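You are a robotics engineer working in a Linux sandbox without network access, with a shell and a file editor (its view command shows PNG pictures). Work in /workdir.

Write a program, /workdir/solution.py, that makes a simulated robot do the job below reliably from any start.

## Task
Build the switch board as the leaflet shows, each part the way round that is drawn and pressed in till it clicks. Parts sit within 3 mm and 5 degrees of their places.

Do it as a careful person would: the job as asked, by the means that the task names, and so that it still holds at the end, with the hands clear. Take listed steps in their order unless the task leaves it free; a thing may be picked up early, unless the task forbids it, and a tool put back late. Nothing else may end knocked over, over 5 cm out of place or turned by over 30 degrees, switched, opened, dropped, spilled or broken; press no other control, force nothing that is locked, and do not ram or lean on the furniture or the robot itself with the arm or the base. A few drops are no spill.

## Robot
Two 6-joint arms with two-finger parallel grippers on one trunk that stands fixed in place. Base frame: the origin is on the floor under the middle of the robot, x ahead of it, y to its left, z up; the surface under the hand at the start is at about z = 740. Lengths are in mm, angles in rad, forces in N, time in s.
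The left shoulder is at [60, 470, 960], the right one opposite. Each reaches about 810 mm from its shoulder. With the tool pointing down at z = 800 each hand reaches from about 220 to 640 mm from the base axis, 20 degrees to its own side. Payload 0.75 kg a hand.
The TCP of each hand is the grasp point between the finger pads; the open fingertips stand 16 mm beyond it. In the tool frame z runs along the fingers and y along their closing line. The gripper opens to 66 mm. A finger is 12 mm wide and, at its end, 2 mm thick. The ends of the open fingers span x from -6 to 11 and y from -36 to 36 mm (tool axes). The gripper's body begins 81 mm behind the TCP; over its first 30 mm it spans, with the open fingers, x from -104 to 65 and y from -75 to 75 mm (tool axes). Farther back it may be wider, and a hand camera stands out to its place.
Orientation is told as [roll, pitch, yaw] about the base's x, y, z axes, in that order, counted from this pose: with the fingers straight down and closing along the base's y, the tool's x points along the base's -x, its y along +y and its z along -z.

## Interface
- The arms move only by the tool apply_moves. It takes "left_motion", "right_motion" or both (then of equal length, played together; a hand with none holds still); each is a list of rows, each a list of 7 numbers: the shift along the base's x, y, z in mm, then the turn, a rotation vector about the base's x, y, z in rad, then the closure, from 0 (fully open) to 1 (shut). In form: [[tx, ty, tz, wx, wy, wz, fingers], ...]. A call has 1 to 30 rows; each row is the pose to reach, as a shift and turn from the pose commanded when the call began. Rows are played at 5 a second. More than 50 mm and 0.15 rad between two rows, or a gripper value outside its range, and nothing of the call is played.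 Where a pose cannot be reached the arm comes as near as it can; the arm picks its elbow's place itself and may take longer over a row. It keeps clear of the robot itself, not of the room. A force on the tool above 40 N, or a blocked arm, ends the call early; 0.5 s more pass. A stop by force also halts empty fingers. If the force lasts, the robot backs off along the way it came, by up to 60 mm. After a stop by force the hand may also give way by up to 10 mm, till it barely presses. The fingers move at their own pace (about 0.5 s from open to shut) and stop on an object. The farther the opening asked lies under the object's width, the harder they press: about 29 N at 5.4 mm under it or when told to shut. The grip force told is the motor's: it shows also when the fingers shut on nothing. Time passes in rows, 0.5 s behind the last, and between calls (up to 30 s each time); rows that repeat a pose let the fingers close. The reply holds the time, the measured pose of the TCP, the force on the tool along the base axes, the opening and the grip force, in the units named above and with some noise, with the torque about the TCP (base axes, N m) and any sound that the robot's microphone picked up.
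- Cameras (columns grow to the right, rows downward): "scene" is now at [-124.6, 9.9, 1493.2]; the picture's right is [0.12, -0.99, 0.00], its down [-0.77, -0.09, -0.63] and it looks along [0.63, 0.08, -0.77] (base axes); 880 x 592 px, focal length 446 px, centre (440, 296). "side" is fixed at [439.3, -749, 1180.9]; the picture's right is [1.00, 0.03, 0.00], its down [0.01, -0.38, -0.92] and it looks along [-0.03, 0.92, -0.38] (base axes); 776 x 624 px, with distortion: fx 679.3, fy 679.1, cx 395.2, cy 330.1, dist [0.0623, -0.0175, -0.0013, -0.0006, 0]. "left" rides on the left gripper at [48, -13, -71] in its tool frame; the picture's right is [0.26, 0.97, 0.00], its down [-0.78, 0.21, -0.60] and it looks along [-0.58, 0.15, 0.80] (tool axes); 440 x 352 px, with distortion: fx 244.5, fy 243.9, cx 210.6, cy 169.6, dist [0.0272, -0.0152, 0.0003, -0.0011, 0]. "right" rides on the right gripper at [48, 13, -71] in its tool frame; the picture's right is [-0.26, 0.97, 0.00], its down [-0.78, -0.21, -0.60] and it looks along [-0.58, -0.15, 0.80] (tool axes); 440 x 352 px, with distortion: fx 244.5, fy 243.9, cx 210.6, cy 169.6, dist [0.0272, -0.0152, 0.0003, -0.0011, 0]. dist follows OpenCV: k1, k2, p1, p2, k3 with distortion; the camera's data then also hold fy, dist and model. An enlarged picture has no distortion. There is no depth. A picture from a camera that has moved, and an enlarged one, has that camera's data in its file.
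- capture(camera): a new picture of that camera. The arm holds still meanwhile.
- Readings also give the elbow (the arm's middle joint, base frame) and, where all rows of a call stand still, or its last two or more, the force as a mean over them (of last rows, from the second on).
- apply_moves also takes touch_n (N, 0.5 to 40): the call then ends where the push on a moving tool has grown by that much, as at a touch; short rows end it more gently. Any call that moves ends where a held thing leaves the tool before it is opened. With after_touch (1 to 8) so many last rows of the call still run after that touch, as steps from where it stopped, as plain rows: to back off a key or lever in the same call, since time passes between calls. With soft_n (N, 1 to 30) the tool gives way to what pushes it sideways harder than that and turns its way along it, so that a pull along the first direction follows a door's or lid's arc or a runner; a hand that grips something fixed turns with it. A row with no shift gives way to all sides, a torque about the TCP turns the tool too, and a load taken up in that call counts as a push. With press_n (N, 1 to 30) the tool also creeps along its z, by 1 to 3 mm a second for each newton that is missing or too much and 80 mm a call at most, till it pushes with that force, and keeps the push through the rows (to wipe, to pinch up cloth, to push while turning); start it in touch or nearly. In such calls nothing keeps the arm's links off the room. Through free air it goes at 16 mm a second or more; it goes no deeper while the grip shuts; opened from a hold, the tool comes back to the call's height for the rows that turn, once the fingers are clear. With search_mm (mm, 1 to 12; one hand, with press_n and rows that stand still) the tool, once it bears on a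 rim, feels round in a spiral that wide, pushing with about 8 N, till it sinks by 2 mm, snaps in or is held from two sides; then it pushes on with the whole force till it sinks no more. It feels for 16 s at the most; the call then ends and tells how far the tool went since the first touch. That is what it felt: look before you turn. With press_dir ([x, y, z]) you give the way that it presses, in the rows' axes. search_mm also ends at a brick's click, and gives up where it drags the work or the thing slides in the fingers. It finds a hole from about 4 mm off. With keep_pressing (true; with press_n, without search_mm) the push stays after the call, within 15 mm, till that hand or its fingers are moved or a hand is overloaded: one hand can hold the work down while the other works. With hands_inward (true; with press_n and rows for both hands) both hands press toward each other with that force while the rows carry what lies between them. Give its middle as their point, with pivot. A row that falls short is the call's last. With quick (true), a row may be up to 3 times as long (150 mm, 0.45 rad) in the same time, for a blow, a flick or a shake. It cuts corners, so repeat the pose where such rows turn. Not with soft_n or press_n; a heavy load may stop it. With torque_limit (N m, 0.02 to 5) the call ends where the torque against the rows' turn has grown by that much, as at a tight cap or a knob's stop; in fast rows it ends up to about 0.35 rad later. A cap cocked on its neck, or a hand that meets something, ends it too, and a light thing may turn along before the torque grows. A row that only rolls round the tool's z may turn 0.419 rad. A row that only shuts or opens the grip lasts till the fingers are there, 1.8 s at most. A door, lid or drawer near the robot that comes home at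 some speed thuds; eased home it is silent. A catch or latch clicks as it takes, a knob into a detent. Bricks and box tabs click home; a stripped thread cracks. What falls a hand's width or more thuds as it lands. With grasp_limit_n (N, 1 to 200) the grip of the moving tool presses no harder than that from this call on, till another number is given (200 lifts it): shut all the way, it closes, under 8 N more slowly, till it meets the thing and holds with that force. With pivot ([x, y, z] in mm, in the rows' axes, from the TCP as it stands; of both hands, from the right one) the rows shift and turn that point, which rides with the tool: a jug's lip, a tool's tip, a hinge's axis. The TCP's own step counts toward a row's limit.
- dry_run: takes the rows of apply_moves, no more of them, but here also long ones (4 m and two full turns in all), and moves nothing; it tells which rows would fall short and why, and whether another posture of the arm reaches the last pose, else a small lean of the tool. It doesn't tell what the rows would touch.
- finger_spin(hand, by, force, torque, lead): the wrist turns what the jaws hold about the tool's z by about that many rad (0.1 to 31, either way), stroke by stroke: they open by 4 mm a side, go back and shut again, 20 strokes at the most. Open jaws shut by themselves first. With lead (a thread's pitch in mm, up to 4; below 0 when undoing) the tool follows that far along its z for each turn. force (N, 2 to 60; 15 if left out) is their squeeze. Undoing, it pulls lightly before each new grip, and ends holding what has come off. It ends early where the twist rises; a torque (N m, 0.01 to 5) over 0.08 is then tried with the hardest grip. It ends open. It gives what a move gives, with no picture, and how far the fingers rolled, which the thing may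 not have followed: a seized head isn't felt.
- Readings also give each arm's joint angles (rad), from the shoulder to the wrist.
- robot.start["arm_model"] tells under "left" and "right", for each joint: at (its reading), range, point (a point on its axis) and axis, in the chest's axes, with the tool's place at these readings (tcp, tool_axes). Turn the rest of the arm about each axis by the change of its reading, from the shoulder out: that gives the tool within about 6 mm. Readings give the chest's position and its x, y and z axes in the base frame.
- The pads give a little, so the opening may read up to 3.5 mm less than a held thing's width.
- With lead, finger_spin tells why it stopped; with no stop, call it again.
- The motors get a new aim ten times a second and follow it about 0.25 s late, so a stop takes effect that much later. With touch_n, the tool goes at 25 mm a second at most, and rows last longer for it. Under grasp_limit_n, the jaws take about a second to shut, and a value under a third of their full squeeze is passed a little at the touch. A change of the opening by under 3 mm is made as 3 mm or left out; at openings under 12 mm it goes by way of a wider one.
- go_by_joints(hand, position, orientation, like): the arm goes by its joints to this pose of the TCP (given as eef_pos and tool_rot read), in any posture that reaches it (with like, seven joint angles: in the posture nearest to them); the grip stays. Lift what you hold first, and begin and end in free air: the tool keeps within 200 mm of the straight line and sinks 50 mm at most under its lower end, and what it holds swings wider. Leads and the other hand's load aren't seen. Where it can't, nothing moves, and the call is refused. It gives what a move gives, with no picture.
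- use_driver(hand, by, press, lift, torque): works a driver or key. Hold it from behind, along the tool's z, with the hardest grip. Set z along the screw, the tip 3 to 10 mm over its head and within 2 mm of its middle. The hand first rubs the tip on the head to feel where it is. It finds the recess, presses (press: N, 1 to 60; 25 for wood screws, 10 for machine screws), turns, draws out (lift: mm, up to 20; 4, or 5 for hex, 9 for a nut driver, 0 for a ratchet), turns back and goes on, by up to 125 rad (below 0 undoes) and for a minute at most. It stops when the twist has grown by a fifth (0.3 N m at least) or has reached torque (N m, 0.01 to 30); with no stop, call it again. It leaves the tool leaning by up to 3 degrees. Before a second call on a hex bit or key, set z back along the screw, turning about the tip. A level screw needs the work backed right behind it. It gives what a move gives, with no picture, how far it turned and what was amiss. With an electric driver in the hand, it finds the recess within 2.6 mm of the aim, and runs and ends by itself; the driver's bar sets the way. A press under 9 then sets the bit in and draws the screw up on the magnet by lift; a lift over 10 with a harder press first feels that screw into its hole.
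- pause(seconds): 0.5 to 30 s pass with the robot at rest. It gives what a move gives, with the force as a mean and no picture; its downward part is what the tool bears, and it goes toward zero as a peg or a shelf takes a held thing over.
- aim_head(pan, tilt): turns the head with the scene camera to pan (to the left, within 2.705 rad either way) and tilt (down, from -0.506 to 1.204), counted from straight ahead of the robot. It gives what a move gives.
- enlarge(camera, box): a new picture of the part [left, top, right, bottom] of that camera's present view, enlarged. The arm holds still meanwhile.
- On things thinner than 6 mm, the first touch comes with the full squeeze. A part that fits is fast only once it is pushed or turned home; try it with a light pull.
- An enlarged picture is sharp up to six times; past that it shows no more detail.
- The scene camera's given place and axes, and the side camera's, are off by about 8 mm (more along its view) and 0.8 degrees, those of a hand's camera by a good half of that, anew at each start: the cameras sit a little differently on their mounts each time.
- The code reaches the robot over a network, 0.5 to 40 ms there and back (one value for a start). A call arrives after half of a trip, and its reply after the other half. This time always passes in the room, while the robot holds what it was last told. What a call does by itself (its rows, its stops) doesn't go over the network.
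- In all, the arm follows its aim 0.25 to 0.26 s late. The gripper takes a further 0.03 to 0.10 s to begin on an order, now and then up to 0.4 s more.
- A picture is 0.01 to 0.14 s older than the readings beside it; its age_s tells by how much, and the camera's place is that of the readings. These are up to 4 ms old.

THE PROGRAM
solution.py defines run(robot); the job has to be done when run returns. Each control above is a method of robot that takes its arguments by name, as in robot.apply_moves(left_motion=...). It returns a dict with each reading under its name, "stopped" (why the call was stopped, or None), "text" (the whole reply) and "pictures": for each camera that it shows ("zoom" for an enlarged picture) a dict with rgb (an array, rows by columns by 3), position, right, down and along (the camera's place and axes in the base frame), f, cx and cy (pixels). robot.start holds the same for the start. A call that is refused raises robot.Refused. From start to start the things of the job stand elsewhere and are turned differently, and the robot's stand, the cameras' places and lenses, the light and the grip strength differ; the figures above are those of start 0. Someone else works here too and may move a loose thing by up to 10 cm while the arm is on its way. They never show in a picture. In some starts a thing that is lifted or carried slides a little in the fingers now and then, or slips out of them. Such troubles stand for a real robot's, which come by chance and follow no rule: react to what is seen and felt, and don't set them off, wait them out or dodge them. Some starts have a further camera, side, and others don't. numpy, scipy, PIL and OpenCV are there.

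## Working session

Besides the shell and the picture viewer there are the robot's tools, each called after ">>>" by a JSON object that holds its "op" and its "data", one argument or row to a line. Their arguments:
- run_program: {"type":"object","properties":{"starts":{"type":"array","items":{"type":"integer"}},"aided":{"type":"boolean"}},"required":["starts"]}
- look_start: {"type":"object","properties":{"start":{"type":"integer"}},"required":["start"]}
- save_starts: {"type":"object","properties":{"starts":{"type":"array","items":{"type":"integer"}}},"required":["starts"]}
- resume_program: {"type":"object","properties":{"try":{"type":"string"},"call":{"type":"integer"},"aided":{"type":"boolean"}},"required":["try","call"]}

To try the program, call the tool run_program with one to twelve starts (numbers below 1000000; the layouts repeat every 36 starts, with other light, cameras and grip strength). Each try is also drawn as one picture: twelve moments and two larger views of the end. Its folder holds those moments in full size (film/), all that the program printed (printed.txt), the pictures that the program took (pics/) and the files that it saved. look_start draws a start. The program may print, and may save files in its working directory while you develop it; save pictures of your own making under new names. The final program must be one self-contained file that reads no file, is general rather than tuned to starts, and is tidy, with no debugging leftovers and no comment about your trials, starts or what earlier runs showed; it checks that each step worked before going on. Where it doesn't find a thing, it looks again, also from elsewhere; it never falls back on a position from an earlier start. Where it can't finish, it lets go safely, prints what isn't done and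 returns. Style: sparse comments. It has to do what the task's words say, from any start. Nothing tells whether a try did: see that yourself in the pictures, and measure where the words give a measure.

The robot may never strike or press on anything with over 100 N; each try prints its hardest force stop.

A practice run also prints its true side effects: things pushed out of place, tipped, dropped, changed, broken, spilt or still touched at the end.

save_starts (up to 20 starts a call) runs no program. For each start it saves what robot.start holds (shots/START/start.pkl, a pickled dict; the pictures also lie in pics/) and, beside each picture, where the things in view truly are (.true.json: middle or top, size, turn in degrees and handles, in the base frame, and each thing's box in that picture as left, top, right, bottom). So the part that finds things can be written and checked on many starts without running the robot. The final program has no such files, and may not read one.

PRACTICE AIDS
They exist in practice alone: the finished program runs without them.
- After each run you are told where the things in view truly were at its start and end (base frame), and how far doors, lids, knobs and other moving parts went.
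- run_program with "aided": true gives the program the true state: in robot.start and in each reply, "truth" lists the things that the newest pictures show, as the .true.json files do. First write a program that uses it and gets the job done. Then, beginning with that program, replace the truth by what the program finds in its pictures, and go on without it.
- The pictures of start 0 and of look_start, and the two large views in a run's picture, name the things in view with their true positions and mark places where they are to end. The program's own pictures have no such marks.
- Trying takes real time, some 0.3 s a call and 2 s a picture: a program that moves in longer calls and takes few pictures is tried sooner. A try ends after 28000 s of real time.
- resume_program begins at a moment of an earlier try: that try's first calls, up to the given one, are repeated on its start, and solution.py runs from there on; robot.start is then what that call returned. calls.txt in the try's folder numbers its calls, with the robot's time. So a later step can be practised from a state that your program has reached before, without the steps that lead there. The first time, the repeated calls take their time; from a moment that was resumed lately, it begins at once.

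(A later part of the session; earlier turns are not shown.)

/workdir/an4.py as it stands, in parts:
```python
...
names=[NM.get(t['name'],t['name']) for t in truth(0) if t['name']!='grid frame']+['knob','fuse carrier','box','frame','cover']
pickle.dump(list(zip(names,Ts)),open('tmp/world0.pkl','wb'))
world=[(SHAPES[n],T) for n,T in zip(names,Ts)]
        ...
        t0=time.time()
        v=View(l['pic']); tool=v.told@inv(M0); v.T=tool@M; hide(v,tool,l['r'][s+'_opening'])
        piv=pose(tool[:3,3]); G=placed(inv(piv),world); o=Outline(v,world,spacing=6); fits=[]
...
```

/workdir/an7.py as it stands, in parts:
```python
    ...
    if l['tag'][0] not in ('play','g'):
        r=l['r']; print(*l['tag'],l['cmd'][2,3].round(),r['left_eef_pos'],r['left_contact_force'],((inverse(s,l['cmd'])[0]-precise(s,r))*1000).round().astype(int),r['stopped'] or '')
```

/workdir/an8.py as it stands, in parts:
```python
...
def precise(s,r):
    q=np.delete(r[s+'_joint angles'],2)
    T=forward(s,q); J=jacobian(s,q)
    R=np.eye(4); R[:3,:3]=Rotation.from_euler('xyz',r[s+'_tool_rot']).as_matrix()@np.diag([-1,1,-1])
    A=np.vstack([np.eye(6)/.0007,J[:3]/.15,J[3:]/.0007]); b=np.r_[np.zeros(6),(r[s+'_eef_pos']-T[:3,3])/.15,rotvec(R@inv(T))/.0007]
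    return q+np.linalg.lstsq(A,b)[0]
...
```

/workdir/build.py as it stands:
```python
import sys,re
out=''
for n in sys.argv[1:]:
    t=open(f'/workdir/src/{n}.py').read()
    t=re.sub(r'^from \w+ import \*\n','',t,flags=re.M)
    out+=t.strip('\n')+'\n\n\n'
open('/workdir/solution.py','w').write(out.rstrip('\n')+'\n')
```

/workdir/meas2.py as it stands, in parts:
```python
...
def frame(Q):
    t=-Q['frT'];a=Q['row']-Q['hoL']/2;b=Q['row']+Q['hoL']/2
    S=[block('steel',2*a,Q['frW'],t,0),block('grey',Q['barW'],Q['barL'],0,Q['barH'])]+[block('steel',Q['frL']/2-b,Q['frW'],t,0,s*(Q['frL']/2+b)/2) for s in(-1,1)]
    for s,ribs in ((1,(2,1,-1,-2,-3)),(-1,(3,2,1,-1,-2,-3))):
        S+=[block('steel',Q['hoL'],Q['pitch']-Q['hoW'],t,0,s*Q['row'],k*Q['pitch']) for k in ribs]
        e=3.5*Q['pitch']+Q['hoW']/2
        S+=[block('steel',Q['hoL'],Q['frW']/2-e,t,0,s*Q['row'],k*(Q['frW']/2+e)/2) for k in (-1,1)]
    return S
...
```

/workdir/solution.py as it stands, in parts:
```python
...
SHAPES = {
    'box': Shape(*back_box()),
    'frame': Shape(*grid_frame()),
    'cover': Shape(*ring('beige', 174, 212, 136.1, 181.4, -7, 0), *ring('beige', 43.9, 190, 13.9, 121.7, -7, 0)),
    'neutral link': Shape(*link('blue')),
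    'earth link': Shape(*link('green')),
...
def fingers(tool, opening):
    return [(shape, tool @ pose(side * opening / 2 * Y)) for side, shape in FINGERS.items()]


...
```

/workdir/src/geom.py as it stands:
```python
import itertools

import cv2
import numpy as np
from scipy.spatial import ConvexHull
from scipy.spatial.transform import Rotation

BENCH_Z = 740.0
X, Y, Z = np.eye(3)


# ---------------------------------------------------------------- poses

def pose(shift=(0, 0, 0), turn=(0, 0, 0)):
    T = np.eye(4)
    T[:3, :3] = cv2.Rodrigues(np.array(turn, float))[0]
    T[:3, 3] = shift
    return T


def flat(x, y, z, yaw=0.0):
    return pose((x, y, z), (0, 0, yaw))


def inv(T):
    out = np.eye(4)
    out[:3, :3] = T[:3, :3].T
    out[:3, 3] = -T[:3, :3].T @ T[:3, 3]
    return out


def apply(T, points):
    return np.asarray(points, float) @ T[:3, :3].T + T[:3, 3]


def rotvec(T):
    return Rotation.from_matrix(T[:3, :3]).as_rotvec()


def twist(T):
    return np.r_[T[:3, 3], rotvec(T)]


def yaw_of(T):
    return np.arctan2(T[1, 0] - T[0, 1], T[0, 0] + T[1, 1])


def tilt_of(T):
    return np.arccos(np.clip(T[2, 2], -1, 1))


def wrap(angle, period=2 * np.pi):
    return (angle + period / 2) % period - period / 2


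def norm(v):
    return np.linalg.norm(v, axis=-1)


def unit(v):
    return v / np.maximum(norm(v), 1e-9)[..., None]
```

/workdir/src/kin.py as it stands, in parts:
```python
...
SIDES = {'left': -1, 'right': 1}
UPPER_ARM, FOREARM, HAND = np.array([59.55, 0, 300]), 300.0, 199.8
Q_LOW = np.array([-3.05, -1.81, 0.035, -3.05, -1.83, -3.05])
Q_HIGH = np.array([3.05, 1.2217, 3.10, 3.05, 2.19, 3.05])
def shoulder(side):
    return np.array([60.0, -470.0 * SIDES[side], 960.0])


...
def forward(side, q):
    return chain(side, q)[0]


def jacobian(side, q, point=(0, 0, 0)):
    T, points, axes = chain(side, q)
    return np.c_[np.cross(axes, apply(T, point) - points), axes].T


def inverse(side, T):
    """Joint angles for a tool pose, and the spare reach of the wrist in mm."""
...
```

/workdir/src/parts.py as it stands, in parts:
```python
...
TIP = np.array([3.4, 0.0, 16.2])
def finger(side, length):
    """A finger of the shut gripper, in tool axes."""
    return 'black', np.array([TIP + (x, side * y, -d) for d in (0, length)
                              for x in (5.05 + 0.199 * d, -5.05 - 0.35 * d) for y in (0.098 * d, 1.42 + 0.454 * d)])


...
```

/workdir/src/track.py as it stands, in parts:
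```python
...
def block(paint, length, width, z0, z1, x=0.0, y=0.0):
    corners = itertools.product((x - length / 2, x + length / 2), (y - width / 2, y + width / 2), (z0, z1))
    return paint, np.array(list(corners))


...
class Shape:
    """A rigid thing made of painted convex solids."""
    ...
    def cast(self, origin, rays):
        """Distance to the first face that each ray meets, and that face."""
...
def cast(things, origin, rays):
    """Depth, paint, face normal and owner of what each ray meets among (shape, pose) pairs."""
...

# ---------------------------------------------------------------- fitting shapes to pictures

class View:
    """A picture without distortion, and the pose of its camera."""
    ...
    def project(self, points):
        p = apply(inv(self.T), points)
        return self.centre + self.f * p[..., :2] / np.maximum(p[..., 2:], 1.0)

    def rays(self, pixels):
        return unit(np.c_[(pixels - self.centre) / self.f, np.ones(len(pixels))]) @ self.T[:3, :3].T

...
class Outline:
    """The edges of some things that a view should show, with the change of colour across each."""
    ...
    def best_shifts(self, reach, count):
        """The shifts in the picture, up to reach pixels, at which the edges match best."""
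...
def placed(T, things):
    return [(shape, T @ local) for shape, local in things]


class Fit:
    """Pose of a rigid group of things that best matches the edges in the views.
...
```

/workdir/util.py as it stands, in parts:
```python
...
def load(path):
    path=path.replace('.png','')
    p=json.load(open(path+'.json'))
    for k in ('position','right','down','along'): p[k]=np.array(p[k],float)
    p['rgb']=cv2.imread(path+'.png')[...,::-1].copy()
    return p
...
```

View /workdir/tmp/a.png

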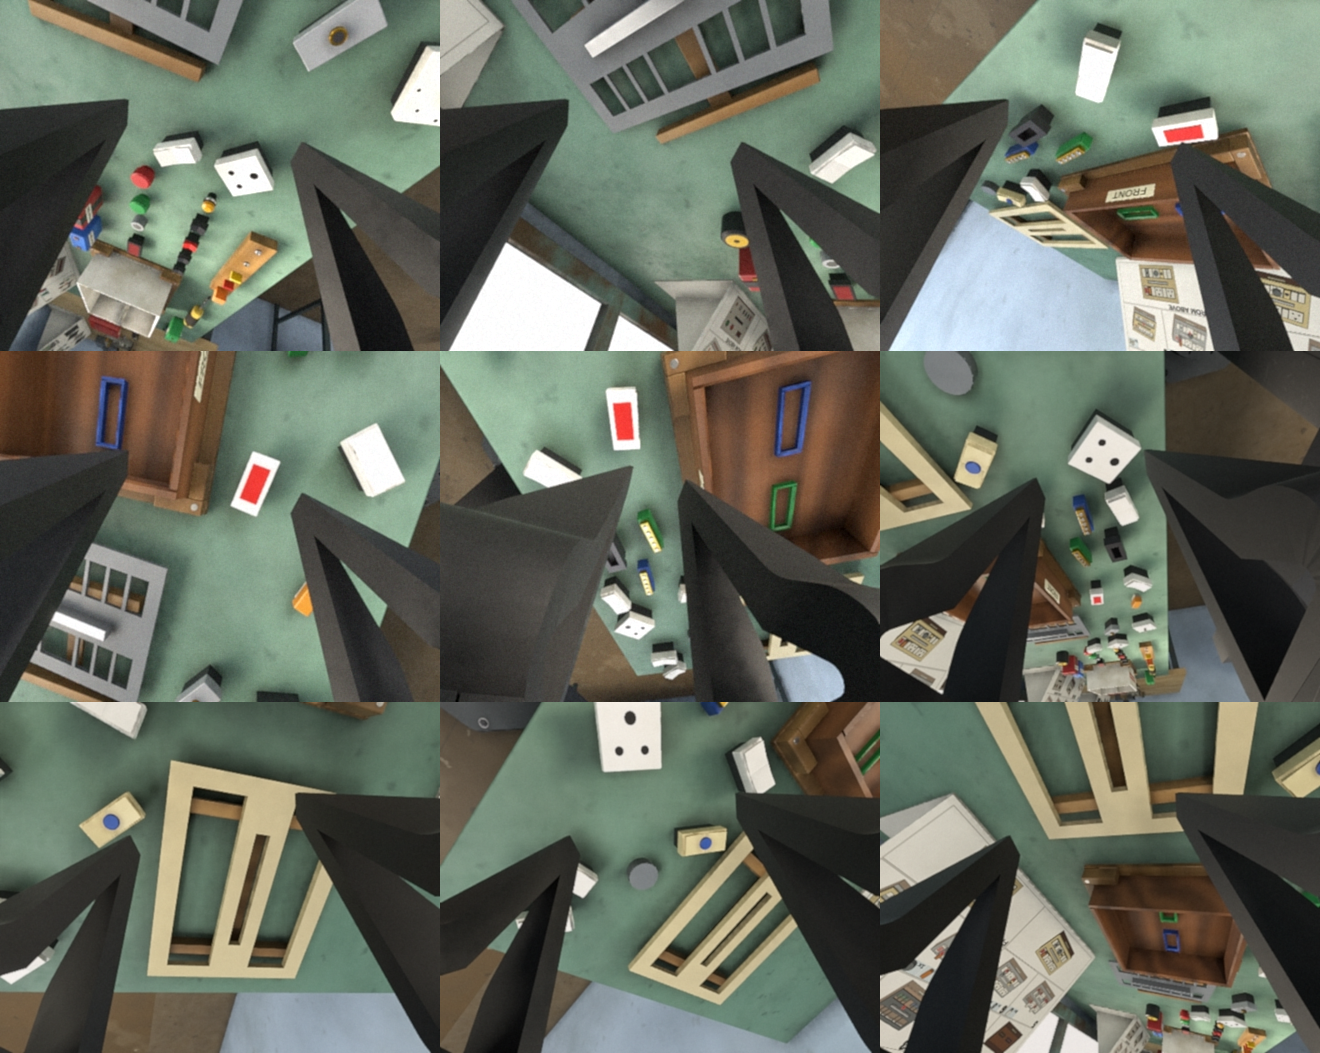

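```bash
cd /workdir && cat > src/arm.py <<'E'
from kin import *


# ---------------------------------------------------------------- one arm

DOWN = pose(turn=np.pi * Y)
JOINT_STIFFNESS = np.array([43, 265, 227, 78, 37, 10.4]) * 1000.0


class Setback(Exception):
    """A step did not work out and has to be tried afresh."""


def gap(goal, T, point=(0, 0, 0)):
    """Shift of a point and turn, both along the base axes, that take T to goal."""
    return np.r_[apply(goal, point) - apply(T, point), rotvec(goal @ inv(T))]


def between(A, B, share):
    T = pose(turn=share * rotvec(B @ inv(A))) @ A
    T[:3, 3] = A[:3, 3] + share * (B - A)[:3, 3]
    return T


class Arm:
    """Moves one arm in true poses: learns its calibration errors and takes up the slack in its joints."""

    def __init__(self, robot, side):
        self.robot, self.side = robot, side
        self.errors = np.zeros(18)
        self.doubt = np.diag(np.repeat([0.035, 0.035, 10, 0.015, 1, 0.008], 3) ** 2)
        self.read(robot.start)
        self.aim, self.way = self.q.copy(), np.zeros(6)
        self.closure = 1 - min(self.opening, 66) / 66
        self.told_mount = inv(forward(side, self.q)) @ View(robot.start['pictures'][side]).told
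        self.mount = self.told_mount

    def read(self, reply):
        self.q = np.delete(reply[self.side + '_joint angles'], 2)
        T = pose(reply[self.side + '_eef_pos'], Rotation.from_euler('xyz', reply[self.side + '_tool_rot']).as_rotvec())
        self.sharpen(T @ DOWN)
        self.opening = reply[self.side + '_opening']
        self.force = np.array(reply[self.side + '_contact_force'])
        self.reply = reply

    def sharpen(self, T):
        """Refines the rounded joint readings with a reading of the tool's pose."""
        scale = np.repeat([0.15, 0.0007], 3)
        A = np.vstack([jacobian(self.side, self.q) / scale[:, None], np.eye(6) / 0.0015])
        miss = np.r_[gap(T, forward(self.side, self.q)) / scale, np.zeros(6)]
        self.q = self.q + np.linalg.lstsq(A, miss, rcond=None)[0]

    def tool_at(self, q):
        e = self.errors
        foot = pose(shoulder(self.side))
        return foot @ pose(e[6:9], e[9:12]) @ inv(foot) @ forward(self.side, q + e[:6]) @ pose(e[12:15], e[15:])

    def joints_for(self, T):
        e = self.errors
        foot = pose(shoulder(self.side))
        return inverse(self.side, foot @ inv(pose(e[6:9], e[9:12])) @ inv(foot) @ T @ inv(pose(e[12:15], e[15:])))[0] - e[:6]

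    @property
    def tool(self):
        return self.tool_at(self.q)

    def learn(self, true_tool, cov):
        """Updates the joint, base and tool errors from one measured pose of the tool."""
        prior = self.errors
        for _ in range(3):
            T = self.tool
            base = np.eye(6)
            base[:3, 3:] = np.cross(np.eye(3), T[:3, 3] - shoulder(self.side)).T
            H = np.c_[jacobian(self.side, self.q + self.errors[:6]), base, np.kron(np.eye(2), T[:3, :3])]
            gain = self.doubt @ H.T @ np.linalg.inv(H @ self.doubt @ H.T + cov + np.diag(np.repeat([0.4, 0.002], 3) ** 2))
            self.errors = prior + gain @ (gap(true_tool, T) + H @ (self.errors - prior))
        self.doubt = self.doubt - gain @ H @ self.doubt

    def slack(self, q):
        out = norm((apply(forward(self.side, q), -100 * Z) - shoulder(self.side))[:2])
        return np.array([4, 0.037 * out, 3.5, 4, 6, 4]) / 1000

    def lead(self, q, force):
        return JOINT_STIFFNESS ** -1 * (np.array(force, float) @ jacobian(self.side, q, TIP)[:3])

    def follow(self, path, opening=None, force=(0, 0, 0), free=True, **options):
        """Plays a list of joint targets, each led by the slack and by the spring of the given force."""
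        if opening is not None:
            self.closure = float(np.clip(1 - opening / 66, 0, 1))
        aims, before = [], self.q
        for q in path:
            step = q - before
            self.way = np.where(np.abs(step) > 0.001, np.sign(step), self.way)
            before = np.where(np.abs(step) > 0.001, q, before)
            aims.append(np.clip(q + self.way * self.slack(q) + self.lead(q, force), Q_LOW, Q_HIGH))
        rows = []
        for a, b in zip([self.aim] + aims, aims):
            for count in itertools.count(1):
                line = np.linspace(a, b, count + 1)
                poses = [forward(self.side, q) for q in line]
                steps = np.array([gap(B, A) for A, B in zip(poses, poses[1:])])
                if norm(steps[:, :3]).max() < 45 and norm(steps[:, 3:]).max() < 0.145:
                    break
            rows += list(line[1:])
        start = self.q
        for k in range(0, len(rows), 30):
            origin = forward(self.side, self.aim)
            motion = [[*gap(forward(self.side, q), origin), self.closure] for q in rows[k:k + 30]]
            reply = self.robot.apply_moves(**{self.side + '_motion': motion}, **options)
            self.read(reply)
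            self.aim = rows[k:k + 30][-1]
            if reply['stopped']:
                self.aim, self.way = self.q.copy(), np.zeros(6)
                raise Setback(reply['stopped'])
        LOG.append(dict(side=self.side, goal=path[-1], aim=self.aim, way=self.way, q=self.q, start=start, free=free, tool=self.tool, force=self.force, push=force, text=reply['text'], tag=TAG[0]))  # DEV
        if free:
            slack, lead = self.slack(self.q), self.aim - self.q
            moved = (self.q - start) * self.way > 0.002
            self.aim = self.aim + 0.6 * (np.where(moved, self.way * slack, np.clip(lead, -slack, slack)) - lead)

    def line(self, A, B, step=30.0):
        miss = gap(B, A)
        count = int(max(norm(miss[:3]) / step, norm(miss[3:]) / 0.12)) + 1
        return [self.joints_for(between(A, B, (k + 1) / count)) for k in range(count)]

    def move(self, goal, step=30.0, **options):
        self.follow(self.line(self.tool, goal, step), **options)

    def settle(self, goal, point=TIP, within=0.5, tries=5):
        for _ in range(tries):
            miss = gap(goal, self.tool, point)
            if norm(miss[:2]) < within and abs(miss[2]) < 3 * within and norm(miss[3:]) < 0.025 * within:
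                return
            self.move(goal)

    def grip(self, opening, **options):
        self.closure = float(np.clip(1 - opening / 66, 0, 1))
        rows = [[0, 0, 0, 0, 0, 0, self.closure]] * 2
        self.read(self.robot.apply_moves(**{self.side + '_motion': rows}, **options))

    def look(self, box=(0, 0, 440, 352)):
        picture = self.robot.enlarge(camera=self.side, box=[float(v) for v in box])['pictures']['zoom']
        view = View(picture)
        self.sharpen(view.told @ inv(self.told_mount))
        view.T = self.tool @ self.mount
        LOG.append(dict(side=self.side, pic=picture, T=view.T, tool=self.tool, q=self.q, opening=self.opening, tag=TAG[0], time=self.reply['time_s']))  # DEV
        return view


LOG, TAG = [], [None]  # DEV
E
sed -i 's/Q_LOW = np.array(\[-3.05, -1.81, 0.035/Q_LOW = np.array([-3.05, -1.81, 0.26/' src/kin.py
cat >> src/track.py <<'E'


def search(view, things, prior, sigma, reach, others=(), count=4):
    """The best fit in one view when the things may show up to reach pixels from where they are expected."""
    outline = Outline(view, placed(prior, things), others, spacing=6)
    starts = [prior]
    if len(outline.points) > 10:
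        depth = np.median(apply(inv(view.T), outline.points)[:, 2])
        starts = [pose(view.T[:3, :2] @ shift * depth / view.f) @ prior for shift in outline.best_shifts(reach, count)]
    reaches = (12, 7, 4, 2) if reach > 20 else (6, 3, 2)
    return max((Fit([view], things, prior, sigma, others, start, reaches) for start in starts), key=lambda f: f.score)


def mask(view, things, margin=4):
    """Leaves the part of a view that these things cover out of all fits."""
    u, v = np.meshgrid(np.arange(0, view.size[0], 4) + 1.5, np.arange(0, view.size[1], 4) + 1.5)
    covered = cast(things, view.T[:3, 3], view.rays(np.c_[u.ravel(), v.ravel()]))[3].reshape(u.shape) >= 0
    covered = cv2.resize(covered.astype(np.uint8), None, fx=4, fy=4, interpolation=cv2.INTER_NEAREST)
    view.hidden = cv2.dilate(covered, np.ones((2 * margin + 1,) * 2))[:view.size[1], :view.size[0]]
E
cat > an10.py <<'E'
from bundle import *
from arm import *
MT={'0left':[-1.805,-.644,4.265,.408,.082,.293],'0right':[-1.418,2.268,.722,.095,.022,.231],'1left':[.325,2.145,-.828,-.733,-.337,-.285],'1right':[-2.153,-.546,-.91,-.089,-.168,-.226]}
TIPS={s:Shape(finger(s,36)) for s in (-1,1)}
for ri,run in enumerate(('007_start0','007_start36')):
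  log=pickle.load(open(f'runs/{run}/log.pkl','rb'))
  for s in SIDES:
    L=[l for l in log if l['side']==s and 'pic' in l]; m=MT[f'{ri}{s}']
    M0=np.mean([inv(forward(s,np.delete(l['r'][s+'_joint angles'],2)))@View(l['pic']).told for l in L],0); M0=pose(M0[:3,3],rotvec(M0)); M=M0@pose(m[:3],np.radians(m[3:]))
    for l in L[::5]:
        o=l['r'][s+'_opening']; tool=pose(1000*Z)@DOWN; v=View(l['pic'],tool@M0)
        sh=Shape(*[('black',finger(k,36)[1]+k*o/2*Y) for k in (-1,1)])
        u,w=np.meshgrid(np.arange(440),np.arange(351)); 
        a,b=v.project(apply(tool,[(14,-40,-14),(14,40,-14)])); v.hidden=((w-a[1])*(b[0]-a[0])-(u-a[0])*(b[1]-a[1])>0).astype(np.uint8)*0
        sh=Shape(*[('black',finger(k,70)[1]+k*o/2*Y) for k in (-1,1)])
        mask(v,[(Shape(*[block('black',60,40,-60,-24,0,k*(o/2+20)) for k in (-1,1)]),tool)],0) if 0 else None
        sh.edges=Shape(*[('black',finger(k,36)[1]+k*o/2*Y) for k in (-1,1)]).edges
        f=search(v,[(sh,np.eye(4))],tool,[3]*3+[.004]*3,25)
        Mn=inv(f.T)@v.T; d=gap(inv(M),inv(Mn),TIP); print(ri,s,o,round(f.score,2),M[:3,:3]@d[:3],np.degrees(M[:3,:3]@d[3:]))
E
python3 an10.py
```

```text
0 left 66.0 0.64 [-0.13  0.06  0.18] [-0.03 -0.11 -0.01]
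0 left 65.9 0.58 [-0.27  0.09  0.55] [ 0.2  -0.13  0.03]
0 left 65.8 0.66 [-0.16  0.05  0.17] [-0.06 -0.13 -0.04]
0 left 65.7 0.62 [-0.17  0.06  0.27] [ 0.   -0.02 -0.02]
0 left 19.8 0.55 [-0.59  0.41  1.49] [-0.09 -0.13  0.22]
0 left 42.9 0.72 [-0.13  0.08  0.29] [ 0.27 -0.05  0.19]
0 left 65.8 0.47 [-0.18  0.    0.15] [-0.04 -0.12 -0.05]
0 left 66.0 0.56 [-0.21 -0.    0.04] [ 0.01 -0.17 -0.09]
0 left 66.0 0.62 [-0.15  0.05  0.18] [ 0.09 -0.04 -0.  ]
0 left 65.9 0.7 [-0.09  0.1   0.17] [ 0.28 -0.03  0.16]
0 left 19.9 0.65 [ 0.02  0.01 -0.06] [ 0.21 -0.02  0.22]
0 right 66.0 0.74 [-0.03 -0.01  0.04] [-0.06  0.01 -0.05]
0 right 65.9 0.55 [-0.02  0.05 -0.08] [ 0.   -0.07  0.05]
0 right 65.7 0.52 [-0.02  0.01 -0.02] [-0.03  0.03 -0.03]
0 right 66.0 0.57 [-0.01  0.02  0.  ] [0.07 0.02 0.06]
0 right 20.0 0.68 [ 0.06 -0.03 -0.08] [-0.2   0.1  -0.22]
0 right 43.0 0.51 [ 0.03  0.03 -0.21] [-0.    0.07  0.11]
0 right 65.9 0.63 [-0.01  0.02 -0.07] [0.01 0.05 0.05]
0 right 66.0 0.54 [-0.07 -0.    0.15] [-0.06 -0.05 -0.01]
1 left 66.0 0.66 [0.04 0.02 0.01] [-0.09  0.23 -0.03]
1 left 66.0 0.63 [-0.02  0.04  0.24] [ 0.07  0.19 -0.02]
1 left 66.0 0.72 [0.03 0.03 0.02] [-0.07  0.19 -0.02]
1 left 65.7 0.67 [0.03 0.01 0.12] [-0.03  0.36 -0.04]
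1 left 19.8 0.57 [-0.76  0.57  2.22] [-0.18  0.19  0.09]
1 left 42.9 0.73 [-0.01  0.07  0.22] [0.18 0.24 0.11]
1 left 66.0 0.47 [ 0.07  0.   -0.07] [-0.18  0.29 -0.05]
1 left 66.0 0.69 [ 0.06 -0.01 -0.06] [-0.01  0.24 -0.05]
1 left 66.0 0.57 [ 0.09 -0.02 -0.03] [-0.06  0.34 -0.08]
1 left 66.0 0.74 [ 0.09  0.04 -0.04] [0.02 0.25 0.01]
1 left 20.1 0.66 [ 0.62 -0.1  -1.22] [-0.02  0.32 -0.  ]
1 right 66.0 0.78 [ 0.02 -0.01 -0.13] [-0.15  0.02 -0.09]
1 right 66.0 0.59 [ 0.06  0.   -0.18] [-0.08  0.01 -0.04]
1 right 66.0 0.63 [ 0.03  0.05 -0.24] [-0.18  0.   -0.08]
1 right 66.0 0.65 [ 0.02 -0.01 -0.18] [-0.09 -0.02 -0.08]
1 right 20.1 0.79 [ 0.55  0.11 -1.21] [-0.35  0.08 -0.37]
1 right 42.9 0.68 [ 0.05  0.   -0.14] [-0.29  0.09 -0.16]
1 right 66.0 0.68 [ 0.02 -0.01 -0.15] [-0.2   0.   -0.13]
1 right 66.0 0.66 [-0.01 -0.04 -0.02] [-0.22 -0.02 -0.13]
```

```bash
cd /workdir && python3 - <<'E'
import re
t=open('src/arm.py').read()
t=t.replace('''    def joints_for(self, T):
        e = self.errors
        foot = pose(shoulder(self.side))
        return inverse(self.side, foot @ inv(pose(e[6:9], e[9:12])) @ inv(foot) @ T @ inv(pose(e[12:15], e[15:])))[0] - e[:6]
''','''    def solve(self, T, like=None):
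        """Joint readings for a true tool pose, with the wrist flipped as in like, and the spare reach."""
        e = self.errors
        foot = pose(shoulder(self.side))
        q, spare = inverse(self.side, foot @ inv(pose(e[6:9], e[9:12])) @ inv(foot) @ T @ inv(pose(e[12:15], e[15:])))
        flipped = np.r_[q[:3], wrap(q[3] + np.pi), -q[4], wrap(q[5] + np.pi)]
        cost = (lambda c: abs(c[3]) + 0.5 * abs(c[5])) if like is None else (lambda c: np.abs(c - like).sum())
        return min(q - e[:6], flipped - e[:6], key=cost), spare
''')
t=t.replace('''        return [self.joints_for(between(A, B, (k + 1) / count)) for k in range(count)]
''','''        path = [self.q]
        for k in range(count):
            path.append(self.solve(between(A, B, (k + 1) / count), path[-1])[0])
        return path[1:]
''')
t=t.replace('''

LOG, TAG''','''
    def calibrate_camera(self):
        """Finds the true mount of the hand camera from the outline of the open fingers."""
        view = self.look()
        whole, ends = (Shape(*[('black', finger(k, length)[1] + k * self.opening / 2 * Y) for k in (-1, 1)])
                       for length in (70, 36))
        whole.edges = ends.edges
        fit = search(view, [(whole, np.eye(4))], self.tool, np.repeat([3, 0.004], 3), 25)
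        if fit.score > 0.4:
            self.mount = inv(fit.T) @ view.T
        return fit.score > 0.4

    def locate(self, things, held=()):
        """Takes a picture, and learns from the known things in it where the hand truly is."""
        view = self.look()
        mask(view, fingers(self.tool, self.opening) + list(held))
        pivot = pose(self.tool[:3, 3])
        fit = search(view, placed(inv(pivot), things), pivot, np.repeat([10, 0.08], 3), 35)
        before = self.tool
        if fit.score > 0.4:
            self.learn(pivot @ inv(fit.T) @ self.tool, 4 * fit.cov)
        print('locate', self.side, round(fit.score, 2), gap(pivot @ inv(fit.T) @ before, before)[:3].round(1))  # DEV
        view.T = self.tool @ self.mount
        mask(view, fingers(self.tool, self.opening), 2)
        return view


LOG, TAG''')
open('src/arm.py','w').write(t)
import pickle,numpy as np,sys
sys.path.insert(0,'src')
from geom import *
W=[(n,[round(float(v),4) for v in twist(T)]) for n,T in pickle.load(open('tmp/world0.pkl','rb'))]
open('src/w0.py','w').write('from arm import *\nimport pickle,traceback\nnp.set_printoptions(precision=1,suppress=True,linewidth=200)\nW0='+repr(W)+'''
class Th:
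    def __init__(s,n,t): s.kind=n; s.shape=SHAPES[n]; s.T=pose(t[:3],t[3:])
I4=np.eye(4)
def deg(g): return np.r_[g[:3],np.degrees(g[3:])]
def pairs(ths,but=()): return [(t.shape,t.T) for t in ths if t not in but]
def hand(tip,az,tilt): return flat(*tip,az)@pose(turn=-tilt*Y)@DOWN@pose(-TIP)
def up(T,d): return pose(d*Z)@T
def transit(a,T):
    z=apply(a.tool,TIP)[2]; p=a.line(a.tool,up(a.tool,870-z)) if z<860 else []
    H=up(T,max(0,870-apply(T,TIP)[2])); q=a.solve(T)[0]
    a.follow(p+[a.solve(H,q)[0],q])
def begin(robot,world,side):
    A={s:Arm(robot,s) for s in SIDES}
    for s in SIDES:
        if s!=side: A[s].follow([A[s].solve(hand((300,-560*SIDES[s],1000),0,0))[0]])
    a=A[side]; k=-SIDES[side]
    a.follow([a.solve(hand((400,180*k,900),0,0))[0]],opening=66); print('cal',a.calibrate_camera()); a.locate(pairs(world))
    for P,az,t in (((420,100*k,880),-1.2*k,.3),((520,200*k,880),.2*k,.5),((380,280*k,860),.6*k,0)):
        a.follow([a.solve(hand(P,az,t))[0]]); a.locate(pairs(world))
    return a
def refit(v,th,world,sig=(3,3,.7,.01,.01,.1),reach=12):
    f=search(v,[(th.shape,I4)],th.T,sig,reach,pairs(world,[th])); print(' fit',th.kind,round(f.score,2),deg(twist(inv(th.T)@f.T))); th.T=f.T; return f
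def pick(a,th,world,G,width,force=200,lift=35):
    TAG[0]='pick'; a.closure=1-min(66,width+16)/66
    transit(a,up(th.T@G,35)); v=a.locate(pairs(world)); refit(v,th,world)
    a.move(up(th.T@G,8),step=8); a.move(th.T@G); a.settle(th.T@G,within=.7); print(' at grip',deg(gap(th.T@G,a.tool,TIP)),'q',np.degrees(a.q))
    a.grip(0,grasp_limit_n=force); H=inv(a.tool)@th.T; print(' opening',a.opening,a.reply[a.side+'_grip_force'])
    a.move(up(a.tool,lift),step=8); return H
def inhand(a,th,world,H,H0):
    v=a.look(); mask(v,fingers(a.tool,a.opening),2)
    f=search(v,[(th.shape,I4)],a.tool@H,(3,3,3,.15,.15,.15),25,pairs(world,[th])+fingers(a.tool,a.opening)); H=inv(a.tool)@f.T
    print('  inhand t',a.reply['time_s'],'open',a.opening,round(f.score,2),deg(twist(inv(H0)@H))); return H,v
''')
E
cat > src/x3.py <<'E'
from w0 import *
def grips(robot,world):
    robot.enlarge(camera='side',box=[230,60,450,300])
    a=begin(robot,world,'left')
    for k,tilt,psi,x,y,F in ((6,0,0,0,0,200),(6,50,0,-12,0,200),(6,50,20,-15,-1,200),(6,50,20,-15,-1,8),(6,50,20,-15,-1,3),(6,50,12,-15,-1,5),(6,50,64,0,0,8),(4,50,20,-13,-1,5),(4,45,30,-8,-1,5)):
        th=world[k]; print('TEST',th.kind,tilt,psi,F); TAG[0]=(k,tilt,psi,F)
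        if abs(yaw_of(th.T))>1.8: th.T=th.T@flat(0,0,0,np.pi)
        home=th.T; w=th.shape.high[1]*2
        G=hand((x,y,23),-np.radians(psi),np.radians(tilt))
        if psi==64: G=hand((1,-2,22),-np.radians(psi),np.radians(tilt)); w=40
        H=H0=pick(a,th,world,G,w+psi*.3,F); TAG[0]='hold'
        for i in range(3):
            H,v=inhand(a,th,world,H,H0)
            if i<2: a.read(robot.pause(seconds=8))
        T=flat(*home[:2,3],740,yaw_of(home))@inv(H); TAG[0]='back'
        a.move(up(T,8)); a.move(up(T,.5)); a.settle(T,within=.8); th.T=flat(*(a.tool@H)[:2,3],740,yaw_of(a.tool@H)); a.grip(min(66,a.opening+14),grasp_limit_n=200); a.move(up(a.tool,40),step=10)
def sounds(a): return [l for l in a.reply['text'].split('\n') if not l.startswith(('left','right','chest','head','time'))]
def put(a,th,world,H,S,entry,deep,board):
    H0=H; TAG[0]='put'
    transit(a,up(S,entry+20)@inv(H)); th.T=a.tool@H
    a.locate(pairs(world,[th]),[(th.shape,a.tool@H)])
    H,v=inhand(a,th,world,H,H0)
    a.move(up(S,entry+6)@inv(H),step=6); a.settle(up(S,entry+5)@inv(H),H[:3,3])
    H,v=inhand(a,th,world,H,H0)
    f=Fit([v],placed(inv(S),pairs(board)),S,(1.5,1.5,1.5,.005,.005,.005),[(th.shape,a.tool@H)]); print(' board',round(f.score,2),deg(twist(inv(S)@f.T))); S=f.T
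    for h in np.arange(entry+2,deep-.1,-3):
        a.move(up(S,h)@inv(H),free=h>entry); print('  down',h,deg(twist(inv(S)@a.tool@H)),a.force,sounds(a))
    H,v=inhand(a,th,world,H,H0); th.T=a.tool@H
    a.grip(a.opening+10,grasp_limit_n=200); print(sounds(a)); a.move(up(a.tool,25),step=8)
    v=a.look(); mask(v,fingers(a.tool,a.opening),2); refit(v,th,world,(2,2,6,.05,.05,.03),18); print(' rests',deg(twist(inv(S)@th.T))); return S
def press(a,th,world,S,P,tilt,top=30):
    TAG[0]='press'; P=apply(th.T,P); d=P-shoulder(a.side); T=hand(P+5*np.sin(tilt)*Z,np.arctan2(d[1],d[0]),tilt)
    a.move(up(T,20),opening=0); a.move(up(T,5),step=6); a.settle(up(T,3),within=1); a.move(T)
    for F in range(4,top,3):
        goal=T.copy(); goal[2,3]+=apply(a.tool,TIP)[2]-apply(T,TIP)[2]-1
        a.follow([a.solve(goal,a.q)[0]],force=(0,0,-F),free=False); print('  press',F,deg(gap(a.tool,T,TIP)),a.force,sounds(a))
        if sounds(a): break
    a.follow([a.q]); a.move(up(a.tool,25),step=8,opening=50)
    v=a.look(); mask(v,fingers(a.tool,a.opening),2); refit(v,th,world,(2,2,6,.05,.05,.03),18); print(' pressed',deg(twist(inv(S)@th.T)))
def build(robot,world):
    a=begin(robot,world,'left'); box,frame=world[17],world[18]; R=np.radians
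    for k,y,G,w,tilt in ((1,-45,hand((0,0,11),0,R(25)),50,R(20)),(0,45,hand((0,0,11),0,R(15)),50,0)):
        th=world[k]; print('PART',th.kind)
        H=pick(a,th,world,G,w); S=put(a,th,world,H,box.T@flat(0,y,9.6),6.8,1,[box]); press(a,th,world,S,(0,0,21.5),tilt)
    print('PART frame'); H=pick(a,frame,world,hand((0,0,3),R(90),0),12)
    S=put(a,frame,world,H,box.T@flat(0,0,55.7),7,0,[box]); press(a,frame,world,S,(0,0,11.7),R(10))
    for k,flip,x,y,tilt,w in ((4,1,-45,0,0,44),(6,1,45,33.75,20,22),(12,1,45,-78.75,42,22)):
        th=world[k]; print('PART',th.kind); th.T=th.T@flat(0,0,0,np.pi*flip)
        H=pick(a,th,world,hand((0,0,23.5),0,R(tilt)),w); S=put(a,th,world,H,frame.T@flat(x,y,-17.8),17.8,9,[box,frame]); press(a,th,world,S,(0,0,29) if k!=4 else (-9,0,28.3),R(tilt*.8))
def run(robot):
    world=[Th(*w) for w in W0]
    try: (grips if abs(robot.start['pictures']['scene']['f']-446)<1 else build)(robot,world)
    except Exception: print(traceback.format_exc())
    pickle.dump(LOG,open('log.pkl','wb'))
E
python3 build.py geom track parts kin arm w0 x3 && python3 -c "
from solution import *
print(W0[18]); 
for az in (90,-90):
  print(np.degrees(inverse('left',pose(W0[18][1][:3],W0[18][1][3:])@hand((0,0,3),np.radians(az),0))[0]), [np.degrees(x) if i==0 else x for i,x in enumerate(inverse('left',flat(554.5,140,795.7)@hand((0,0,3),np.radians(az),0)))])"
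```

```text
('frame', [588.9123, 385.3288, 756.8097, -0.0232, -0.026, -1.6469])
[ 8.4 50.  65.9  2.  63.8  3.1] [array([ 33.4,  62.8,  32.8,  -0. ,  84.4, 123.4]), np.float64(9.542823889799877)]
[   8.4   48.7   68.7    2.    62.4 -176.9] [array([ 34. ,  64.9,  28.6,   0. ,  86.5, -56. ]), np.float64(5.769695095195289)]
```

```bash
cd /workdir && sed -i 's/hand((0,0,3),R(90),0)/hand((0,0,4),R(90),R(-15))/' src/x3.py && python3 build.py geom track parts kin arm w0 x3
```

```text
(no output)
```

>>> {"op": "run_program", "data": {
  "starts": [0,36]
}}

```text
start 0: the program ran to its end; ended at 332 s after 186 calls; force stops 0; side effects: none; picture: runs/009_start0/film.png
truly, at the start (base frame, mm): neutral link middle [389.0, 20.0, 751.0], turned -92.0 degrees; earth link middle [412.0, 95.0, 751.0], turned -82.0 degrees; grid frame middle [589.0, 385.0, 758.0], turned 176.0 degrees; three-pin outlet middle [436.0, 563.0, 754.0], turned 136.0 degrees; three-pin outlet middle [349.0, -67.0, 754.0], turned 42.0 degrees; fan regulator middle [351.0, 433.0, 759.0], turned 107.0 degrees; light switch middle [507.0, 570.0, 756.0], turned 126.0 degrees; light switch middle [344.0, 191.0, 756.0], turned 39.0 degrees; light switch middle [343.0, 4.0, 756.0], turned -168.0 degrees; light switch middle [448.0, -13.0, 756.0], turned -108.0 degrees; light switch middle [381.0, -232.0, 756.0], turned 132.0 degrees; light switch middle [372.0, -182.0, 756.0], turned -92.0 degrees; fuse base middle [363.0, 83.0, 754.0], turned -177.0 degrees; neon indicator middle [420.0, 221.0, 754.0], turned -11.0 degrees; bell push middle [454.0, -89.0, 756.0], turned 132.0 degrees; aerial outlet middle [430.0, 427.0, 757.0], turned -34.0 degrees
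truly, at the end (base frame, mm): neutral link middle [389.0, 20.0, 751.0], turned -92.0 degrees; earth link middle [412.0, 95.0, 751.0], turned -82.0 degrees; grid frame middle [589.0, 385.0, 758.0], turned 176.0 degrees; three-pin outlet middle [436.0, 563.0, 754.0], turned 136.0 degrees; three-pin outlet middle [349.0, -67.0, 754.0], turned 42.0 degrees; fan regulator middle [352.0, 435.0, 759.0], turned 109.0 degrees; light switch middle [507.0, 570.0, 756.0], turned 126.0 degrees; light switch middle [342.0, 191.0, 756.0], turned 39.0 degrees; light switch middle [343.0, 4.0, 756.0], turned -168.0 degrees; light switch middle [448.0, -13.0, 756.0], turned -108.0 degrees; light switch middle [381.0, -232.0, 756.0], turned 132.0 degrees; light switch middle [372.0, -182.0, 756.0], turned -92.0 degrees; fuse base middle [363.0, 83.0, 754.0], turned -177.0 degrees; neon indicator middle [420.0, 221.0, 754.0], turned -11.0 degrees; bell push middle [454.0, -89.0, 756.0], turned 132.0 degrees; aerial outlet middle [430.0, 427.0, 757.0], turned -34.0 degrees
.3 -6.7]
  inhand t 101.8 open 20.8 0.69 [ 3.6 -5.9  0.5  1.1 -0.  -8.9]
TEST switch 50 20 8
locate left 0.44 [ 0.4  0.1 -1.4]
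 fit switch 0.75 [ 0.6 -0.6  0.7 -0.5 -0.3 -3.3]
 at grip [ 0.2 -0.2  0.3 -0.1 -0.4 -0. ] q [ 24.4  28.3 139.1 -59.  -40.8  12.4]
 opening 21.2 8.2
  inhand t 116.3 open 21.2 0.65 [  3.6  -4.1  -0.2   1.1   0.3 -17.7]
  inhand t 125.0 open 21.2 0.67 [  4.2  -3.8  -0.3   1.2   0.1 -16.9]
  inhand t 133.6 open 21.2 0.67 [  3.9  -3.7  -0.2   1.5   0.2 -16.6]
TEST switch 50 20 3
locate left 0.46 [ 0.1 -0.2 -0.1]
 fit switch 0.64 [ 0.3 -0.2 -0.1 -0.4 -0.4 -1.8]
 at grip [ 0.4 -0.2  0.2  0.1 -0.  -0.2] q [ 25.1  28.5 139.9 -55.3 -41.2  10.2]
 opening 21.4 5.0
  inhand t 148.9 open 21.4 0.65 [  3.5  -6.2   0.4   0.8  -0.1 -15.2]
  inhand t 157.6 open 21.4 0.63 [  3.5  -6.9   0.4   0.7  -0.2 -17.6]
  inhand t 166.2 open 21.4 0.65 [  3.1  -7.7   0.5   0.   -0.2 -20.1]
TEST switch 50 12 5
locate left 0.5 [-1.1 -0.  -0.4]
 fit switch 0.78 [ 1.2  0.7  0.3 -0.2 -0.5  0.2]
 at grip [-0.5  0.2 -0.  -0.  -0.1 -0.1] q [ 30.3  27.5 143.3 -36.5 -40.8   4.6]
 opening 21.4 4.9
  inhand t 184.0 open 21.4 0.7 [-0.  -4.   0.1  0.4 -0.  -8.9]
  inhand t 192.6 open 21.4 0.72 [-0.2 -4.1  0.1  0.2  0.1 -9.2]
  inhand t 201.2 open 21.4 0.71 [-0.1 -4.1  0.1  0.4  0.  -9.1]
TEST switch 50 64 8
locate left 0.45 [ 0.2  0.7 -0.5]
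 fit switch 0.51 [ 0.1  0.1  0.4 -0.6 -0.1 -1.8]
 at grip [-0.5 -0.4  1.1  0.2 -0.1 -0.1] q [  19.6   38.5  110.6   63.    62.7 -146.5]
 opening 48.6 6.7
  inhand t 219.1 open 48.6 0.49 [ 1.7  1.3  0.2 -0.1 -0.7  1.2]
  inhand t 227.7 open 48.6 0.51 [ 1.7  1.3  0.2 -0.2 -0.7  1.3]
  inhand t 236.3 open 48.6 0.49 [ 1.7  1.1  0.   0.1 -0.5  1.1]
TEST regulator 50 20 5
locate left 0.58 [-0.4  0.6 -0.5]
 fit regulator 0.96 [ 0.2 -0.5  0.  -0.  -0.  -0.1]
 at grip [-148.5  -26.6  -94.6   -7.3   40.1   -0.2] q [   4.3   37.9  144.2 -175.    94.7  168.7]
 opening 0.0 10.0
  inhand t 270.4 open 0.0 0.0 [-0. -0.  0. -0. -0. -0.]
  inhand t 278.9 open 0.0 0.0 [-0. -0.  0. -0. -0. -0.]
  inhand t 287.4 open 0.0 0.0 [-0.  0.  0. -0. -0.  0.]
TEST regulator 45 30 5
locate left 0.55 [-0.8  1.1  0.6]
 fit regulator 0.74 [ 0.4 -0.8 -0.3 -0.   0.  -1.2]
 at grip [ 0.1 -0.4  0.2  0.1  0.1 -0.1] q [  1.7  21.9 162.4 -10.2 -47.3  -3.6]
 opening 43.8 6.3
  inhand t 308.6 open 43.8 0.44 [  8.9  -7.1   0.9   1.5  -0.8 -21.7]
  inhand t 317.2 open 43.8 0.72 [  9.2 -10.4   0.4  -0.5  -0.6 -28.7]
  inhand t 325.8 open 43.8 0.7 [  9.3 -10.4   0.4  -0.4  -0.6 -28.6]

start 36: the program ran to its end; ended at 210 s after 219 calls; force stops 1, the hardest at 40 N; side effects: none; picture: runs/009_start36/film.png
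truly, at the start (base frame, mm): neutral link middle [389.0, 20.0, 751.0], turned -92.0 degrees; earth link middle [412.0, 95.0, 751.0], turned -82.0 degrees; grid frame middle [589.0, 385.0, 758.0], turned 176.0 degrees; three-pin outlet middle [436.0, 563.0, 754.0], turned 136.0 degrees; three-pin outlet middle [349.0, -67.0, 754.0], turned 42.0 degrees; fan regulator middle [352.0, 433.0, 759.0], turned 107.0 degrees; light switch middle [507.0, 570.0, 756.0], turned 126.0 degrees; light switch middle [344.0, 191.0, 756.0], turned 39.0 degrees; light switch middle [343.0, 4.0, 756.0], turned -168.0 degrees; light switch middle [448.0, -13.0, 756.0], turned -108.0 degrees; light switch middle [381.0, -232.0, 756.0], turned 132.0 degrees; light switch middle [372.0, -182.0, 756.0], turned -92.0 degrees; fuse base middle [363.0, 83.0, 754.0], turned -177.0 degrees; neon indicator middle [420.0, 221.0, 754.0], turned -11.0 degrees; bell push middle [454.0, -89.0, 756.0], turned 132.0 degrees; aerial outlet middle [430.0, 427.0, 757.0], turned -34.0 degrees
truly, at the end (base frame, mm): neutral link middle [554.0, 185.0, 761.0], turned -90.0 degrees; earth link middle [553.0, 94.0, 761.0], turned -90.0 degrees; grid frame middle [589.0, 385.0, 758.0], turned 176.0 degrees; three-pin outlet middle [436.0, 563.0, 754.0], turned 136.0 degrees; three-pin outlet middle [349.0, -67.0, 754.0], turned 42.0 degrees; fan regulator middle [524.0, 178.0, 769.0], turned 90.0 degrees; light switch middle [507.0, 570.0, 756.0], turned 126.0 degrees; light switch middle [586.0, 186.0, 766.0], turned 90.0 degrees; light switch middle [343.0, 4.0, 756.0], turned -168.0 degrees; light switch middle [448.0, -13.0, 756.0], turned -108.0 degrees; light switch middle [381.0, -232.0, 756.0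], turned 132.0 degrees; light switch middle [372.0, -182.0, 756.0], turned -92.0 degrees; fuse base middle [361.0, 84.0, 754.0], turned 180.0 degrees; neon indicator middle [420.0, 221.0, 754.0], turned -11.0 degrees; bell push middle [454.0, -89.0, 756.0], turned 132.0 degrees; aerial outlet middle [430.0, 427.0, 757.0], turned -34.0 degrees
 14.8 -3.4 -4.1 -0.9]
PART switch
locate left 0.54 [0.9 1.  1.8]
 fit switch 0.89 [-0.3 -0.8 -0.8 -0.1 -0.   0. ]
 at grip [ 0.1 -0.3 -0.6 -0.1  0.  -0.2] q [ 42.2  21.8 124.6  11.3  16.4 -20.9]
 opening 20.5 33.2
locate left 0.15 [ -2.4   0.9 -13.2]
  inhand t 184.1 open 20.5 0.68 [ 2.1 -0.3  2.2  0.6 -1.   0.1]
  inhand t 189.3 open 20.5 0.65 [ 2.1 -0.2  2.2  0.7 -1.   0.1]
 board 0.14 [ 0.6  1.5 -1.6  0.1 -0.3 -0. ]
  down 19.8 [-1.3  0.4 20.2  0.1 -0.1 -0.2] [ 15.4 -10.4  -5.6] []
  down 16.8 [-1.4  1.6 18.3  0.2 -0.1  0.1] [ 4.2 -1.5  3.5] []
  down 13.8 [-1.8  1.  14.6  0.   0.1  0.2] [-11.    7.    3.3] []
  down 10.8 [-1.4  0.6 13.8 -0.1 -0.   0.2] [-5.7  3.9  4.5] []
  inhand t 192.6 open 20.5 0.68 [ 2.2 -0.2  2.1  0.8 -1.1  0.1]
[]
 fit switch 0.84 [ 2.3 -0.7 -1.   0.1 -5.2 -0. ]
 rests [ 0.8  0.1 12.7  0.2 -5.2  0.1]
  press 4 [-0.8 -0.2  0.6 -0.1  0.1 -0.1] [10.8 -6.4  7.2] []
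  press 7 [-0.7 -0.3  0.3 -0.3  0.1  0.1] [11.  -8.  12.3] []
  press 10 [-1.9  0.8  0.3  0.1  0.4 -0. ] [-8.7  4.6 11.1] []
  press 13 [-2.   0.7  0.2  0.1  0.4 -0. ] [ 1.8 -1.7 16.3] []
  press 16 [-1.9  0.8  0.   0.3  0.3 -0.1] [ 1.9 -1.5 18.9] []
  press 19 [-2.   0.9  0.1  0.   0.5  0.1] [ 5.4 -3.6 20.5] []
  press 22 [-2.2  1.2  0.   0.   0.5  0.1] [ 21.6 -10.9  25.8] []
  press 25 [-2.5  1.6  0.1  0.2  0.4 -0. ] [ 25.6 -13.1  28.2] []
Traceback (most recent call last):
  File "solution.py", line 703, in run
    try: (grips if abs(robot.start['pictures']['scene']['f']-446)<1 else build)(robot,world)
         ~~~~~~~~~~~~~~~~~~~~~~~~~~~~~~~~~~~~~~~~~~~~~~~~~~~~~~~~~~~~~~~~~~~~~~^^^^^^^^^^^^^
  File "solution.py", line 700, in build
    H=pick(a,th,world,hand((0,0,23.5),0,R(tilt)),w); S=put(a,th,world,H,frame.T@flat(x,y,-17.8),17.8,9,[box,frame]); press(a,th,world,S,(0,0,29) if k!=4 else (-9,0,28.3),R(tilt*.8))
                                                                                                                     ~~~~~^^^^^^^^^^^^^^^^^^^^^^^^^^^^^^^^^^^^^^^^^^^^^^^^^^^^^^^^^^^
  File "solution.py", line 687, in press
    a.follow([a.solve(goal,a.q)[0]],force=(0,0,-F),free=False); print('  press',F,deg(gap(a.tool,T,TIP)),a.force,sounds(a))
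    ~~~~~~~~^^^^^^^^^^^^^^^^^^^^^^^^^^^^^^^^^^^^^^^^^^^^^^^^^^
  File "solution.py", line 549, in follow
    raise Setback(reply['stopped'])
<run_path>.Setback: stopped in row 1 (left hand): the force on the tool passed its limit at 40 N (the readings are from after the stop); the commanded pose is now the measured one
```

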